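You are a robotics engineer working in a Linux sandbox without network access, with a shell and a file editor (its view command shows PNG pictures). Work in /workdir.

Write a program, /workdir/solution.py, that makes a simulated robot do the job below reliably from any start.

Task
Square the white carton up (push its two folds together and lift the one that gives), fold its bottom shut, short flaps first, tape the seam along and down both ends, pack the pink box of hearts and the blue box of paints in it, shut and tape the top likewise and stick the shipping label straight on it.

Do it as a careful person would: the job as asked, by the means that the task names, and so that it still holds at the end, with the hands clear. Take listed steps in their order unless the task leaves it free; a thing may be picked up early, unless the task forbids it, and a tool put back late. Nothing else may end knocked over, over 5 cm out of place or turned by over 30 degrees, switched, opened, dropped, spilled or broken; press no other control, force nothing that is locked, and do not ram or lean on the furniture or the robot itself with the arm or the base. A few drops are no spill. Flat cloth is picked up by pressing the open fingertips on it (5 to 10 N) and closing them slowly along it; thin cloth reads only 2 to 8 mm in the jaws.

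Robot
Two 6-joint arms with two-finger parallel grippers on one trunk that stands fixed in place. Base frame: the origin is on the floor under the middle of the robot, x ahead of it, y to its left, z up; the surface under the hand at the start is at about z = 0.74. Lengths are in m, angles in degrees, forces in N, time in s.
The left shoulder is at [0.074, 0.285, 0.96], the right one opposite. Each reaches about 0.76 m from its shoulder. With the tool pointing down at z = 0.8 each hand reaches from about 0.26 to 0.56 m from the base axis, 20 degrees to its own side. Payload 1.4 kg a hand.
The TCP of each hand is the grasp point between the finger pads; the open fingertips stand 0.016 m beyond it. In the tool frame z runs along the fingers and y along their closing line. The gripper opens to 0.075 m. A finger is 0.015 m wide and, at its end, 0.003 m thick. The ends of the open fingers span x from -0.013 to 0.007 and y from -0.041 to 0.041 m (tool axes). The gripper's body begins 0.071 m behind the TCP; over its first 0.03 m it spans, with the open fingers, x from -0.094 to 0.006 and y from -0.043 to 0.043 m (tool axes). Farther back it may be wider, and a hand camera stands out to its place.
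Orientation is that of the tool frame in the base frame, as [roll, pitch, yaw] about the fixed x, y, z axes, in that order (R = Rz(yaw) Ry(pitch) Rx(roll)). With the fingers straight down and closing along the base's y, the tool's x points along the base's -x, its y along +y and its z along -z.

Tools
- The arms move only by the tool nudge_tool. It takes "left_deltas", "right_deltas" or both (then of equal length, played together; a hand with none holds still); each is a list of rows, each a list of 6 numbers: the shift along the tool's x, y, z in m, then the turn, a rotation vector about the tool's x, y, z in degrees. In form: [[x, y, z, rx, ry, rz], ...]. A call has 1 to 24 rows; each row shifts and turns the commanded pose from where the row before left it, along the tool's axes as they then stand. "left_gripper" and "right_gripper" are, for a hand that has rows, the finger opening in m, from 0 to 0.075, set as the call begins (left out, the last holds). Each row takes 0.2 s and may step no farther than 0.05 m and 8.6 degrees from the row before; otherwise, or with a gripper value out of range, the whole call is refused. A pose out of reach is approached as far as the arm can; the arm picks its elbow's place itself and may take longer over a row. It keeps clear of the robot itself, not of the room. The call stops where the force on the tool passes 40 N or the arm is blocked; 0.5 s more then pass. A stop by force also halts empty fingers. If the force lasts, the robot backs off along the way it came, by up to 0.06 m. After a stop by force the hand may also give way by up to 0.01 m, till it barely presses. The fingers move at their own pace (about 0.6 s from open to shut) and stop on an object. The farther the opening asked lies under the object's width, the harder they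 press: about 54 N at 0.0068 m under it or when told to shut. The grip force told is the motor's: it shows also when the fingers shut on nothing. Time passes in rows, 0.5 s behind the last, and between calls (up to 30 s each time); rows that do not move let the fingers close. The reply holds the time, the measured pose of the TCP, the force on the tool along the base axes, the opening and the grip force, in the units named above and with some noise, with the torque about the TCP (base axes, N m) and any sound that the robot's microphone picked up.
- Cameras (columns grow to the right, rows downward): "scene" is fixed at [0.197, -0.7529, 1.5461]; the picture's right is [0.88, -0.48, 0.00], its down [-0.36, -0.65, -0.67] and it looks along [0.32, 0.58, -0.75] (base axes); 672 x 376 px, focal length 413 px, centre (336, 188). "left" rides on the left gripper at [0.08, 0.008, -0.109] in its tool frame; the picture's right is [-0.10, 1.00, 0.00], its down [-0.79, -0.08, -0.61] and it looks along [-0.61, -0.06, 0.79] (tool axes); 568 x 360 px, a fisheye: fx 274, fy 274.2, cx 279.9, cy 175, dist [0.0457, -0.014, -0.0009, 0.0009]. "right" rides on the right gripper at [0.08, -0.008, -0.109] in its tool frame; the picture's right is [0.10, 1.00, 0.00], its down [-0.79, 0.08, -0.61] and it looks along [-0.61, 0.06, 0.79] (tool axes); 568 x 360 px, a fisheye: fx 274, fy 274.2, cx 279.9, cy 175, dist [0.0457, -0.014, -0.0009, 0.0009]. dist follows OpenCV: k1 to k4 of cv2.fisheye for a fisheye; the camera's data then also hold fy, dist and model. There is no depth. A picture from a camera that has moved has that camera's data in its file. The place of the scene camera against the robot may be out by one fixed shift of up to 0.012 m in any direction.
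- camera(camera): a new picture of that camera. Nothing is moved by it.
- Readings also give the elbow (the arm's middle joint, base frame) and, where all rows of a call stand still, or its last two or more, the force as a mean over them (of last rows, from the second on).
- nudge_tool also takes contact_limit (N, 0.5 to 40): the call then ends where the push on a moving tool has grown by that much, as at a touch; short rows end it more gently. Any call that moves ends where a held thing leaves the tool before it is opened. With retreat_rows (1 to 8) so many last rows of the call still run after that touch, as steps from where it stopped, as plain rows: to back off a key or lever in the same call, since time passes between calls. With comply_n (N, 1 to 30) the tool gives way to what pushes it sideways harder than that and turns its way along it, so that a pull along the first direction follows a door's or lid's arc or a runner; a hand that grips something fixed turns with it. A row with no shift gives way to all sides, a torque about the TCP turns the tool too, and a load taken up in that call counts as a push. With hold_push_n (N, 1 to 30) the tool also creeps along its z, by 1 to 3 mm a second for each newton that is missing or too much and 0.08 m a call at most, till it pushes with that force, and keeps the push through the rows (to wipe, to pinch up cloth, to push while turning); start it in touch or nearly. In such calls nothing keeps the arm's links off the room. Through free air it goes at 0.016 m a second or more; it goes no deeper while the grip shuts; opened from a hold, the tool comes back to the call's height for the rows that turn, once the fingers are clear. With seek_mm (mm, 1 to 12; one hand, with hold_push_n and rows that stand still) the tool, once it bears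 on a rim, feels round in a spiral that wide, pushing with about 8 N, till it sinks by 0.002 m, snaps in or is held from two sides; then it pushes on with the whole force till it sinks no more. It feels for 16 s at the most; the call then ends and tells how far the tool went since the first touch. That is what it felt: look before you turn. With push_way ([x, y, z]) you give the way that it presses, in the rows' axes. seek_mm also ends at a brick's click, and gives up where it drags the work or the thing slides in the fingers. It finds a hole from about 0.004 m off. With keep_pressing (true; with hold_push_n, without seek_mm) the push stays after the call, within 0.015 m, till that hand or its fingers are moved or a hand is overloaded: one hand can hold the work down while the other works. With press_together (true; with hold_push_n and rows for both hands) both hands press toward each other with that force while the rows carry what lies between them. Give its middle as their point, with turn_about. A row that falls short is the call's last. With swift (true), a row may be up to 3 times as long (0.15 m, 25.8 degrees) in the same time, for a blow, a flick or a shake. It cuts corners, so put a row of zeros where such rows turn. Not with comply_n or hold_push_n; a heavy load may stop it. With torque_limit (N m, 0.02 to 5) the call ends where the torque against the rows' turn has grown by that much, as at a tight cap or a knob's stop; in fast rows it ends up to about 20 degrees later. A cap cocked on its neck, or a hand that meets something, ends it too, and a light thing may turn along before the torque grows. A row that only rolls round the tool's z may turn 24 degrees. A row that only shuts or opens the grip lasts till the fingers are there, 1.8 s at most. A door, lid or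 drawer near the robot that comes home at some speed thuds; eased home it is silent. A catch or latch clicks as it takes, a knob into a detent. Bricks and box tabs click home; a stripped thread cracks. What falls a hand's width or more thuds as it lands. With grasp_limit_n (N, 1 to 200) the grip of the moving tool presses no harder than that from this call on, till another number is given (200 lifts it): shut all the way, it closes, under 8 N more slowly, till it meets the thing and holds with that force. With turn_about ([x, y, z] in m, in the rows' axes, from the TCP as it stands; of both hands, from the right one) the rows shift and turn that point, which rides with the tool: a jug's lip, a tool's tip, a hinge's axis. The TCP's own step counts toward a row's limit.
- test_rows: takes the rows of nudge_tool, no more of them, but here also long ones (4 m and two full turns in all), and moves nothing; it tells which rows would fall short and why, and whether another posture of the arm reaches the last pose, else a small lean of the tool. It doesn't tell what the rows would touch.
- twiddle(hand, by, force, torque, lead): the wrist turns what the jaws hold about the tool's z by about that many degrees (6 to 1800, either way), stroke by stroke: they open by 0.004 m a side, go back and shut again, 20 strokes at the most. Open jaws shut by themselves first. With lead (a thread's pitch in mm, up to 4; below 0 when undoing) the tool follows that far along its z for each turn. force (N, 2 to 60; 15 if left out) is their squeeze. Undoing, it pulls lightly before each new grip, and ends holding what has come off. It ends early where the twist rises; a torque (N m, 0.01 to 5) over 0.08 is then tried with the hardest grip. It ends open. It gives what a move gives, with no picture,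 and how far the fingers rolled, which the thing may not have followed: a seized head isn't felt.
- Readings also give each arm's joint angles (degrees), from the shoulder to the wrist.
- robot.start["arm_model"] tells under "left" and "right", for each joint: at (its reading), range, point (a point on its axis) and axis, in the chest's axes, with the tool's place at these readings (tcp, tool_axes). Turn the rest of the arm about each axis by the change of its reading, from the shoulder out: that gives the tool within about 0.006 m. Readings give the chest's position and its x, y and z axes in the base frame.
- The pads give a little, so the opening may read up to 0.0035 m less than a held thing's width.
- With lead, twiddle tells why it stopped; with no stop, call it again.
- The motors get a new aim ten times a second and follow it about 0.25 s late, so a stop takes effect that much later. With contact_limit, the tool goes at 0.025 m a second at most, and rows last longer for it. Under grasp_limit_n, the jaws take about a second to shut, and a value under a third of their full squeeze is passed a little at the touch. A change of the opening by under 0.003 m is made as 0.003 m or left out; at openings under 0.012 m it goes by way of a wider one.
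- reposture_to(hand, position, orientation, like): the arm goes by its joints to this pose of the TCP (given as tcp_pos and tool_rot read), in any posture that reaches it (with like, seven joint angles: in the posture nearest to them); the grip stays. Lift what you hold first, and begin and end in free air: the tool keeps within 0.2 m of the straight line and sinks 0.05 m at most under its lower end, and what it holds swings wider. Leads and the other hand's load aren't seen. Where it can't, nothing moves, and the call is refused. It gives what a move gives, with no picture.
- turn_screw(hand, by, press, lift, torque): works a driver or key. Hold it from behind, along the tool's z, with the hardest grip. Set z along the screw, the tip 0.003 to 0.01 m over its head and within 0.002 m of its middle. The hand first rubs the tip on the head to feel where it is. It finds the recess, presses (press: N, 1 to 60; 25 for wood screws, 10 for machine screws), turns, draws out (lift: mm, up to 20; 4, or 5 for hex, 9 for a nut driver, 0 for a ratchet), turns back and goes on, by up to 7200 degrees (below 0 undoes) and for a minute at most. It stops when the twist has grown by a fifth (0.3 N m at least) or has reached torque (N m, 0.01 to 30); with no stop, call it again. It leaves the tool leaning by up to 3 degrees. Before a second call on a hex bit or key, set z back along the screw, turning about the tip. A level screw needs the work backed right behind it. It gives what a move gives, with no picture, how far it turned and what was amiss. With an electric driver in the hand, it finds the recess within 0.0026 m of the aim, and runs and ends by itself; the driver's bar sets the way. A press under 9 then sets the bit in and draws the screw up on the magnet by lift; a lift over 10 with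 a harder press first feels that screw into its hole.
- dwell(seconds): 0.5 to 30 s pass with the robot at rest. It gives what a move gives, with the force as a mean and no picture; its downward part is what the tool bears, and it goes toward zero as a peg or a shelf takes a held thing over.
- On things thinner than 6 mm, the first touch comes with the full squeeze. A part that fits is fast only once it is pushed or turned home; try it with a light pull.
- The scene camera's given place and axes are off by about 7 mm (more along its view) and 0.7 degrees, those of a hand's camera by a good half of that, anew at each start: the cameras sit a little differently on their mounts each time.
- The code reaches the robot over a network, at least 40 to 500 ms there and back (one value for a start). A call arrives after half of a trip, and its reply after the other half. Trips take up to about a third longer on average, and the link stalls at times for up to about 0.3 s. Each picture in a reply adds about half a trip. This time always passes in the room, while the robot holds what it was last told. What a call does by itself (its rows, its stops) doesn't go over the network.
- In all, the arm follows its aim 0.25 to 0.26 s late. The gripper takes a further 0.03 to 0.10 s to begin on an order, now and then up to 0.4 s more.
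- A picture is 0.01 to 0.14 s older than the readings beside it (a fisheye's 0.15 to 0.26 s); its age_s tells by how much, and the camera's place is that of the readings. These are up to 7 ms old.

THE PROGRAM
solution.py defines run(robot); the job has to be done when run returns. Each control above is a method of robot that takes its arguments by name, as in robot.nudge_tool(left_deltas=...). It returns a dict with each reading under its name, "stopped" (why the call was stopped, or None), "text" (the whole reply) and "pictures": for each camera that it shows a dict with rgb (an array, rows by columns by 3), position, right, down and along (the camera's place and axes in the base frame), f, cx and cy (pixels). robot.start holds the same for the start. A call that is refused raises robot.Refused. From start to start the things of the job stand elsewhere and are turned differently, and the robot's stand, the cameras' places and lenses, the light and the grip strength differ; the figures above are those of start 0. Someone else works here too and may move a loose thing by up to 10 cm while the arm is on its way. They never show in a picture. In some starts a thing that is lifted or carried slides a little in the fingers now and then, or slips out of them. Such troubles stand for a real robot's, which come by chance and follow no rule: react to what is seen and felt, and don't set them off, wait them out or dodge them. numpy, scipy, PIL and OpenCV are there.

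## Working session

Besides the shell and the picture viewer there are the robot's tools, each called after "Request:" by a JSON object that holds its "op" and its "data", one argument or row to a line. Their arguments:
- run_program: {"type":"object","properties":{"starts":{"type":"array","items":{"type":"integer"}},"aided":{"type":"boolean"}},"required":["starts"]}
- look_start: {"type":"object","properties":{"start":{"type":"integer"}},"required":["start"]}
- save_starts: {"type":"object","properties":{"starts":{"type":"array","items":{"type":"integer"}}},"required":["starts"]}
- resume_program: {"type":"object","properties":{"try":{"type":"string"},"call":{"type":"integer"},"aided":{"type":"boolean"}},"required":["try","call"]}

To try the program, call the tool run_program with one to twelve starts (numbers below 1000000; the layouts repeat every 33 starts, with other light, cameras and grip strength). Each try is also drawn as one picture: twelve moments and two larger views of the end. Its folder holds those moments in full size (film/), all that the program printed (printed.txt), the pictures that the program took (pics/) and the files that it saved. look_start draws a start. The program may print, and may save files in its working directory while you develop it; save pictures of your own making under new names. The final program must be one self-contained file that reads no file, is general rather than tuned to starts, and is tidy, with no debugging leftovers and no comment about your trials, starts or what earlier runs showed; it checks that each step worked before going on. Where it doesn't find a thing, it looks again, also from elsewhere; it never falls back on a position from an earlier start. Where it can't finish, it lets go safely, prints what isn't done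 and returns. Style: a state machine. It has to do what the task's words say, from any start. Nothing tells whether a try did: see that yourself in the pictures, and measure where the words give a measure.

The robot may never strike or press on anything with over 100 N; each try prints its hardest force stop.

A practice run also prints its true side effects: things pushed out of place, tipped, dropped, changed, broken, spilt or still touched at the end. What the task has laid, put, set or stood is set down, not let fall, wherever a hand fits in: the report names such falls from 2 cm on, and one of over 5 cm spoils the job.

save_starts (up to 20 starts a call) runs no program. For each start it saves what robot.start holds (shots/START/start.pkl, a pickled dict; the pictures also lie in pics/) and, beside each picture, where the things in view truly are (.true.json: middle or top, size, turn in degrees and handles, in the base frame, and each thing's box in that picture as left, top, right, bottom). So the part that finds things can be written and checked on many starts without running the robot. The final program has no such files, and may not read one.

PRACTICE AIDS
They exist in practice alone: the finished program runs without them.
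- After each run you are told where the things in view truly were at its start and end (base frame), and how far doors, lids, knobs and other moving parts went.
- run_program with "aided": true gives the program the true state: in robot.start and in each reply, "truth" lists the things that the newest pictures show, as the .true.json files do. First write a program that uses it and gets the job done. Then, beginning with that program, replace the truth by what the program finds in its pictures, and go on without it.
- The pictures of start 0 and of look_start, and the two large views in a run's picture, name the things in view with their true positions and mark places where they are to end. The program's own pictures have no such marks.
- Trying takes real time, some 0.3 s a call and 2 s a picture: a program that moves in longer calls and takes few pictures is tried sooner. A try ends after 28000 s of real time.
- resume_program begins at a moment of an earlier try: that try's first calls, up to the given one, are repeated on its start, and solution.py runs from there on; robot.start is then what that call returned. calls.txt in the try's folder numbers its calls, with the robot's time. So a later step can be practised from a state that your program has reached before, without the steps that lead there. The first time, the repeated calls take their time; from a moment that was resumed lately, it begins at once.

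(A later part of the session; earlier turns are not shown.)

View /workdir/v/m.png

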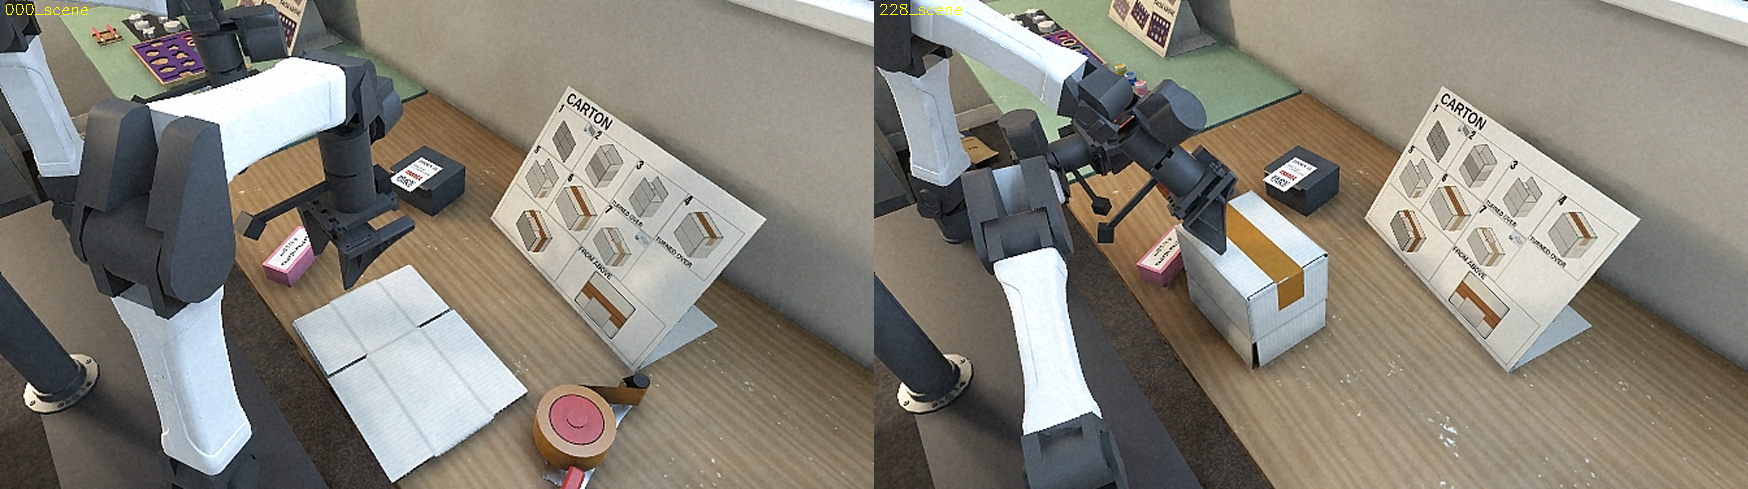

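```bash
cd /workdir; ls
```

```text
__pycache__
body.py
cam.py
ctl.py
dry.py
exp.py
fr.pkl
geo.py
kin.py
lay.py
lib.py
lp
mont.py
pics
pr
reach.py
runs
shots
solution.py
start0
t1.py
t2.py
v
```

```bash
cd /workdir; cat ctl.py; cat kin.py; cat lib.py | head -80
```

```text
from lib import *
from dataclasses import dataclass, field, replace
DRY=bool(os.environ.get('DRY'))
O3=np.zeros(3)
FRICTION=np.array([0.3,0.7,1.0,0.9,0.55,0.58])
BIAS_CAP=np.array([3,4.5,4,14,12,12.])
def azim(v): return np.degrees(np.arctan2(v[1],v[0]))
@dataclass
class Aim:
    """The tool point `at` is to be at p, with the tool turned R, pushing with F; it yields along `soft`."""
    p: np.ndarray
    R: np.ndarray
    at: np.ndarray=field(default_factory=lambda: TIP)
    F: np.ndarray=field(default_factory=lambda: O3)
    soft: tuple=()
    def tcp(s): return s.p-s.R@s.at
    def but(s,**k): return replace(s,**k)
    def by(s,d): return replace(s,p=s.p+d)
    def back(s,d): return s.by(-d*s.R[:,2])
class Arm:
    def __init__(s,name):
        s.name=name;s.friction=FRICTION.copy();s.bias=np.zeros(6);s.sense=np.zeros(6);s.weight=0;s.cg=O3;s.aim=None;s.cmd=None
    def read(s,r):
        s.p=np.array(r[s.name+'_tcp_pos']);s.R=rpy(r[s.name+'_tool_rot']);s.q=ik(s.name,s.p,s.R)[0];s.gap=r[s.name+'_finger_gap']
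        if s.cmd is None: s.cmd=(s.p,s.R);s.aim=s.here()
    def point(s,at=TIP): return s.p+s.R@at
    def here(s,at=TIP): return Aim(s.point(at),s.R,at)
    def joints(s,a): return ik(s.name,a.tcp(),a.R)[0]
    def yielded(s,a,lead=0.0):
        for n in a.soft: a=a.by(n*((s.point(a.at)-a.p)@n+lead*np.sign(a.F@n)))
        return a
    def sag(s,q,a):
        w=np.r_[a.F+s.weight*Z,np.cross(a.R@a.at,a.F)+np.cross(a.R@s.cg,s.weight*Z)]
        return np.degrees(jac(s.name,q).T@w/KP)
    def push(s,at=None):
        at=s.aim.at if at is None else at
        tau=KP*np.radians(ik(s.name,*s.cmd)[0]-s.q-s.friction*s.sense-s.sag(s.q,s.here()));J=jac(s.name,s.q)
        Jp=J[:3]+np.cross(J[3:].T,s.R@at).T;w=1/np.array([0.4,1.0,1.2,0.15,0.1,0.1])
        return np.linalg.lstsq(Jp.T*w[:,None],tau*w,rcond=None)[0]
    def between(s,a,b,t,by_joints):
        if by_joints:
            p,R=fk(s.name,s.joints(a)*(1-t)+s.joints(b)*t);p=p+R@b.at
        else:
            p=(a.tcp()+a.R@b.at)*(1-t)+b.p*t;R=a.R@rv(t*logR(a.R.T@b.R))
        return Aim(p,R,b.at,a.F*(1-t)+b.F*t)
    def commands(s,aims):
        q_now=s.q.copy();s.sense=np.zeros(6);out=[]
        for a in aims:
            q,margin=ik(s.name,a.tcp(),a.R)
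            if margin<0: raise RuntimeError(f'!! reach {s.name} {margin:.1f} {q.round()} {a.p.round(3)}')
            moves=np.abs(q-q_now)>0.12
            s.sense=np.where(moves,np.sign(q-q_now),s.sense);q_now=np.where(moves,q,q_now)
            out.append(q if DRY else np.clip(q+s.sag(q,a)+s.bias+s.friction*s.sense,LO+0.5,HI-0.5))
        return out
class Rig:
    def __init__(s,robot,resume=None):
        s.r=robot;s.last=robot.start;s.n=0;s.mem={};s.arms={h:Arm(h) for h in SIDE};s.heard=[]
        if resume:
            f=open(f'/workdir/runs/{resume[0]}/log.pkl','rb');s.n=resume[1]
            while (e:=pickle.load(f))['n']!=s.n: pass
            s.last=e['last'];s.mem=e['mem']
            if 'arms' in e: s.arms=e['arms']
            else:
                for h,a in s.arms.items(): a.read(s.last);a.cmd=e['cmd'][h];a.bias=ik(h,*a.cmd)[0]-a.q
        for a in s.arms.values(): a.read(s.last)
        s.left,s.right=s.arms['left'],s.arms['right']
    def log(s,pic=None):
        s.n+=1
        with open('log.pkl','ab') as f: pickle.dump(dict(n=s.n,arms=s.arms,last={k:v for k,v in s.last.items() if k!='pictures'},mem=s.mem,pic=pic),f)
    def send(s,poses,grip,**kw):
        count=len(next(iter(poses.values())))
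        for k in range(0,count,24):
            args={h+'_gripper':g for h,g in (grip or {}).items()}
            for h,way in poses.items():
                p,R=s.arms[h].cmd;rows=[]
                for p1,R1 in way[k:k+24]:
                    rows.append([*map(float,R.T@(p1-p)),*map(float,np.degrees(logR(R.T@R1)))]);p,R=p1,R1
                args[h+'_deltas']=rows;s.arms[h].cmd=(p,R)
            s.last=s.r.nudge_tool(**args,**kw)
            for a in s.arms.values(): a.read(s.last)
            odd=[l for l in s.last['text'].split('\n') if not l.startswith(('left_','right_','time_s','chest','left joints','right joints','stops so'))]
            if odd: print('   >>',odd)
            s.heard+=[l[7:] for l in odd if l.startswith('heard')]
            if s.last['stopped']:
                for h in poses: a=s.arms[h];a.cmd=(a.p,a.R);a.aim=a.here();a.bias[:]=0
                s.log();return s.last['stopped']
            if k+24<count: s.log()
    def move(s,n=1,gain=0.7,step=0.03,turn=6,still=2,free=False,by_joints=False,grip=None,tag=None,left=None,right=None,**kw):
        ways={h:w if isinstance(w,list) else [w] for h,w in (('left',left),('right',right)) if w is not None}
        legs=max(map(len,ways.values()))
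        for i in range(n):
            paths={h:[] for h in ways};prev={h:s.arms[h].yielded(s.arms[h].aim) for h in ways}
            for k in (range(legs) if i==0 else [legs-1]):
                nxt={h:s.arms[h].yielded(w[min(k,len(w)-1)],0.002) for h,w in ways.items()};m=1
                for h in ways:
                    a,b=prev[h],nxt[h];ang=np.degrees(np.linalg.norm(logR(a.R.T@b.R)))
                    if by_joints: ang=max(ang,np.abs(s.arms[h].joints(a)-s.arms[h].joints(b)).max())
                    m=max(m,int(np.ceil(np.linalg.norm(b.tcp()-a.tcp())/step)),int(np.ceil(ang/turn)))
                for h in ways: paths[h]+=[s.arms[h].between(prev[h],nxt[h],j/m,by_joints) for j in range(1,m+1)]
                prev=nxt
            for h in ways:
                s.arms[h].aim=ways[h][-1];s.arms[h].was=s.arms[h].q
                if free: s.arms[h].bias[:]=0
            Q={h:[ik(h,*s.arms[h].cmd)[0]]+s.arms[h].commands(paths[h]) for h in ways};poses={h:[] for h in ways}
            for k in range(1,len(next(iter(Q.values())))):
                m=1
                for h in ways:
                    (p0,R0_),(p1,R1)=fk(h,Q[h][k-1]),fk(h,Q[h][k])
                    m=max(m,int(np.ceil(np.linalg.norm(p1-p0)/0.046)),int(np.ceil(np.degrees(np.linalg.norm(logR(R0_.T@R1)))/8)))
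                for h in ways: poses[h]+=[fk(h,Q[h][k-1]+(Q[h][k]-Q[h][k-1])*j/m) for j in range(1,m+1)]
            for h in ways: poses[h]+=poses[h][-1:]*still
            stopped=s.send(poses,grip,**kw)
            if stopped: break
            for h in ways:
                a=s.arms[h];err=a.joints(a.yielded(a.aim))-a.q
                if free and not a.weight and still>=3:
                    a.friction=np.clip(a.friction+0.25*np.clip(err*a.sense,-0.6,0.6)*(np.abs(a.q-a.was)>1.5),0.4*FRICTION,1.8*FRICTION)
                if not free: a.bias=np.clip(a.bias+gain*err,-BIAS_CAP,BIAS_CAP)
            s.log()
        if tag is not None: s.rep(tag,ways)
        return stopped
    def travel(s,**k): return s.move(**{**dict(free=True,by_joints=True,step=0.045,turn=8,still=3),**k})
    def grip(s,tag=None,limit=None,**g):
        s.send({h:[s.arms[h].cmd] for h in g},g,**({'grasp_limit_n':limit} if limit else {}));s.log()
        if tag: s.rep(tag,g)
        return [s.arms[h].gap for h in g]
    def rep(s,tag,hands=SIDE):
        o=[]
        for h in hands:
            a=s.arms[h];A=a.aim
            o.append(f"{h[0]} e{((a.point(A.at)-A.p)*1000).round().astype(int).tolist()} {np.degrees(np.linalg.norm(logR(A.R.T@a.R))):.0f}d F{a.push().round().astype(int).tolist()}".replace(', ',' '))
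        print(f"#{s.n} {tag}",' '.join(o),brief(s.last))
    def dwell(s,t):
        s.last=s.r.dwell(seconds=t)
        for a in s.arms.values(): a.read(s.last)
        s.log()
    def snap(s,*cams):
        for cam in cams:
            r=s.r.camera(camera=cam);pic=r['pictures'][cam]
            if 'truth' in r: s.last=dict(s.last,truth=r['truth'])
            s.log(dict({k:v for k,v in pic.items() if k!='rgb'},cam=cam))
        return pic
def grasp_rev(G,al=3):
    a=np.radians(al);gx,gz=G[:,0],G[:,2]
    return frame(-gz*np.cos(a)+gx*np.sin(a),x=gx*np.cos(a)+gz*np.sin(a))
def gunframe(d,gam):
    g=np.radians(gam);gx=-Z*np.cos(g)-d*np.sin(g);gy=-d*np.cos(g)+Z*np.sin(g)
    return np.column_stack([gx,gy,np.cross(gx,gy)])
RLR=grasp_rev(np.eye(3)).T@P(0.192,-0.029,0)
def gaim(p,d,gam,F=O3,soft=()): return Aim(p,grasp_rev(gunframe(d,gam)),RLR,np.asarray(F,float),soft)
def gun(b):
    t=truth(b.last).get('red tape gun');return t and (t['centre'],t['yaw'],t['tilt'],t.get('handles'))
def cframe(b,end='bottom',default=None):
    if DRY: return default[0],Rz(default[1])[:,0],Rz(default[1])[:,1]
    T=truth(b.last);g={k:T.get(f'white carton {k} {end} flap') for k in ('front','back','left','right')}
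    pv={k:P(*t['pivot']) for k,t in g.items() if t}
    c=(pv['front']+pv['back'])/2 if 'front' in pv and 'back' in pv else (pv['left']+pv['right'])/2+0.004*Z
    u=unit(P(*(g['back'] or g['front'])['axis'])*[1,1,0])
    if u[0]-u[1]<0: u=-u
    return c,u,np.cross(Z,u)
import numpy as np
from scipy.spatial.transform import Rotation as Rot
def rv(v): return Rot.from_rotvec(v).as_matrix()
def logR(R): return Rot.from_matrix(R).as_rotvec()
def rpy(a): return Rot.from_euler('xyz',a,degrees=True).as_matrix()
def unit(v):
    v=np.asarray(v,float); return v/np.linalg.norm(v)
def Rx(d): return rv([np.radians(d),0,0])
def Ry(d): return rv([0,np.radians(d),0])
def Rz(d): return rv([0,0,np.radians(d)])
def frame(z,x=None,y=None):
    z=unit(z)
    if x is None: x=np.cross(y,z)
    x=unit(np.asarray(x,float)-z*np.dot(x,z))
    return np.column_stack([x,np.cross(z,x),z])
DOWN=np.diag([-1.,1,-1])
SIDE={'left':1,'right':-1}
LO=np.array([-148,-88,2,-88,2,-118.]);HI=np.array([173,118,175,88,178,118.])
R0=np.array([[0,0,1],[0,1,0],[-1,0,0.]])
def fk(h,q,full=False):
    s=SIDE[h]
    R=Rz(-s*q[0]); o=np.array([0.06,0.3*s,0.96]); P=[o];A=[np.array([0,0,-s*1.])]
    p=o+R@[0.02,0,0]; P.append(p);A.append(R[:,1])
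    R=R@Ry(q[1]); p=p+R@[0,0,0.264]; P.append(p);A.append(R[:,1])
    R=R@Ry(q[2]-90); p=p+R@[0.245,0,0.06]; P.append(p);A.append(R[:,1])
    R=R@Ry(q[3]); p=p+R@[0.074,0,0]; P.append(p);A.append(s*R[:,2])
    R=R@Rz(s*(q[4]-90)); P.append(p);A.append(-s*R[:,0])
    R=R@Rx(-s*q[5]); p=p+R@[0.1663,0,-0.044]
    if full: return p,R@R0,np.array(P),np.array(A)
    return p,R@R0
def ik(h,p,R):
    """joint angles and the margin (deg) to the nearest limit; margin<0: out of reach"""
    s=SIDE[h]
    w=np.asarray(p)-R@[0.044,0,0.1663]-[0.06,0.3*s,0.96]
    a=np.arctan2(w[1],w[0]); r=np.hypot(w[0],w[1])-0.02
    c,sn=np.cos(a),np.sin(a)
    M=np.array([[c,sn,0],[-sn,c,0],[0,0,1]])@R@R0.T
    yaw=np.arcsin(np.clip(M[1,0],-1,1)); pitch=np.arctan2(-M[2,0],M[0,0]); roll=np.arctan2(-M[1,2],M[1,1])
    if pitch<-np.pi/2: pitch+=2*np.pi
    x=r-0.074*np.cos(pitch); z=w[2]+0.074*np.sin(pitch)
    L1,L2=0.264,np.hypot(0.245,0.06); d=np.hypot(x,z)
    ce=(d*d-L1*L1-L2*L2)/(2*L1*L2)
    e=np.arccos(np.clip(ce,-1,1))
    q2=np.arctan2(x,z)-np.arctan2(L2*np.sin(e),L1+L2*np.cos(e))
    q3=e+np.arctan2(0.06,0.245)
    q=np.degrees([-s*a,q2,q3,pitch-q2-q3+np.pi/2,np.pi/2+s*yaw,-s*roll])
    m=min((q-LO).min(),(HI-q).min(),(L1+L2-d)*500)
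    return q,m
def jac(h,q):
    p,R,Pn,A=fk(h,q,True)
    return np.vstack([np.cross(A,p-Pn).T,A.T])
import numpy as np, cv2, pickle, json, os
from kin import *
np.set_printoptions(precision=4,suppress=True,linewidth=200)
KP=np.array([80,80,80,10,10,10.]);Z=np.array([0,0,1.])
def P(*a): return np.array(a,float)
def tool(az,tilt,roll=0): return Rz(az)@Ry(-tilt)@DOWN@Rz(roll)
TIP=P(-0.003,0,0.016)
def tip(p,R,at=TIP): return (np.asarray(p,float)-R@at,R)
def truth(r): return {t['name']:t for t in r.get('truth',[])}
def brief(r):
    T=truth(r);o=[]
    for n,t in T.items():
        if 'now' in t:
            w=n.split()
            if len(w)>4 and abs(t['now'])<1.5: continue
            if len(w)==4 and w[2]!='back': continue
            o.append(w[2][0].upper()+(w[3][0] if len(w)>4 else 'W')+'=%.0f'%t['now'])
    s=' '.join(sorted(o,key=lambda a:(a[1],a[0])))
    for n in ('white carton',):
        if n in T: t=T[n];s+=f" |{t['centre']} y{t['yaw']:.0f} t{t['tilt']}"
    return s
def loaded(h,pose,F,at=TIP):
    "the command under which the tool stands at pose and pushes with F at the tool point `at`"
    q,m=ik(h,*pose);F=np.asarray(F,float)
    W=np.r_[F,np.cross(pose[1]@np.asarray(at,float),F)]
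    return fk(h,q+np.degrees(jac(h,q).T@W/KP))
def wrench(b,h,at=TIP):
    "force that the tool exerts at a point, from the joints' deflection"
    q=b.q(h);tau=KP*np.radians(ik(h,*b.cmd[h])[0]-q);J=jac(h,q);r=b.pose(h)[1]@np.asarray(at,float)
    Jp=J[:3]+np.cross(J[3:].T,r).T;w=1/np.array([0.4,1.5,1.2,0.15,0.1,0.1])
    return np.linalg.lstsq(Jp.T*w[:,None],tau*w,rcond=None)[0]
class Bot:
    def __init__(s,robot,resume=None):
        s.r=robot; s.last=robot.start; s.n=0; s.mem={}
        if resume:
            f=open(f'/workdir/runs/{resume[0]}/log.pkl','rb');s.n=resume[1]
            while True:
                e=pickle.load(f)
                if e['n']==s.n: break
            s.cmd=e['cmd'];s.last=e['last'];s.mem=e['mem']
        else: s.cmd={h:s.pose(h) for h in SIDE}
    def log(s,pic=None):
        s.n+=1
        with open('log.pkl','ab') as f: pickle.dump(dict(n=s.n,cmd=s.cmd,last={k:v for k,v in s.last.items() if k!='pictures'},mem=s.mem,pic=pic),f)
    def pose(s,h): return np.array(s.last[h+'_tcp_pos']),rpy(s.last[h+'_tool_rot'])
    def tip(s,h,at=TIP): p,R=s.pose(h);return p+R@at
    def force(s,h): return np.array(s.last[h+'_contact_force'])
    def q(s,h): return np.array(s.last[h+'_joint angles'])[[0,1,3,4,5,6]]
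    def rows(s,h,way,n):
        p,R=s.cmd[h];out=[]
        for (p1,R1),k in zip(way,n):
            p0,Ra=p,R;w=logR(Ra.T@R1)
            for i in range(1,k+1):
                pn=p0+(np.asarray(p1)-p0)*i/k;Rn=Ra@rv(w*i/k)
                out.append((list(R.T@(pn-p))+list(np.degrees(logR(R.T@Rn))),pn,Rn));p,R=pn,Rn
        return out
    def go(s,left=None,right=None,step=0.04,turn=8,grip=None,still=2,tag=None,**kw):
        W={h:(w if isinstance(w,list) else [w]) for h,w in (('left',left),('right',right)) if w is not None}
        m=len(next(iter(W.values())));n=[1]*m
        for h,way in W.items():
            p,R=s.cmd[h]
            for i,(p1,R1) in enumerate(way):
                n[i]=max(n[i],int(np.ceil(np.linalg.norm(p1-p)/step)),int(np.ceil(np.degrees(np.linalg.norm(logR(R.T@R1)))/turn)));p,R=np.asarray(p1),R1
        RW={h:s.rows(h,way,n) for h,way in W.items()}
        for h in RW:
            RW[h]+= [([0]*6,)+RW[h][-1][1:]]*still
            q,mm=min((ik(h,r[1],r[2]) for r in RW[h]),key=lambda a:a[1])
            if mm<0: raise RuntimeError(f'!! reach {h} {mm:.1f} {q.round()} {tag}')
        N=sum(n)+still
        for a in range(0,N,24):
            args={h+'_deltas':[[float(x) for x in r[0]] for r in RW[h][a:a+24]] for h in RW}
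            if grip:
                for h,g in grip.items(): args[h+'_gripper']=g
            s.last=s.r.nudge_tool(**args,**kw)
            for h in RW: s.cmd[h]=RW[h][a:a+24][-1][1:]
            odd=[l for l in s.last['text'].split('\n') if not l.startswith(('left_','right_','time_s','chest','left joints','right joints','stops so'))]
            if odd: print('   >>',odd)
            if s.last['stopped']:
                for h in RW: s.cmd[h]=s.pose(h)
            s.log()
```

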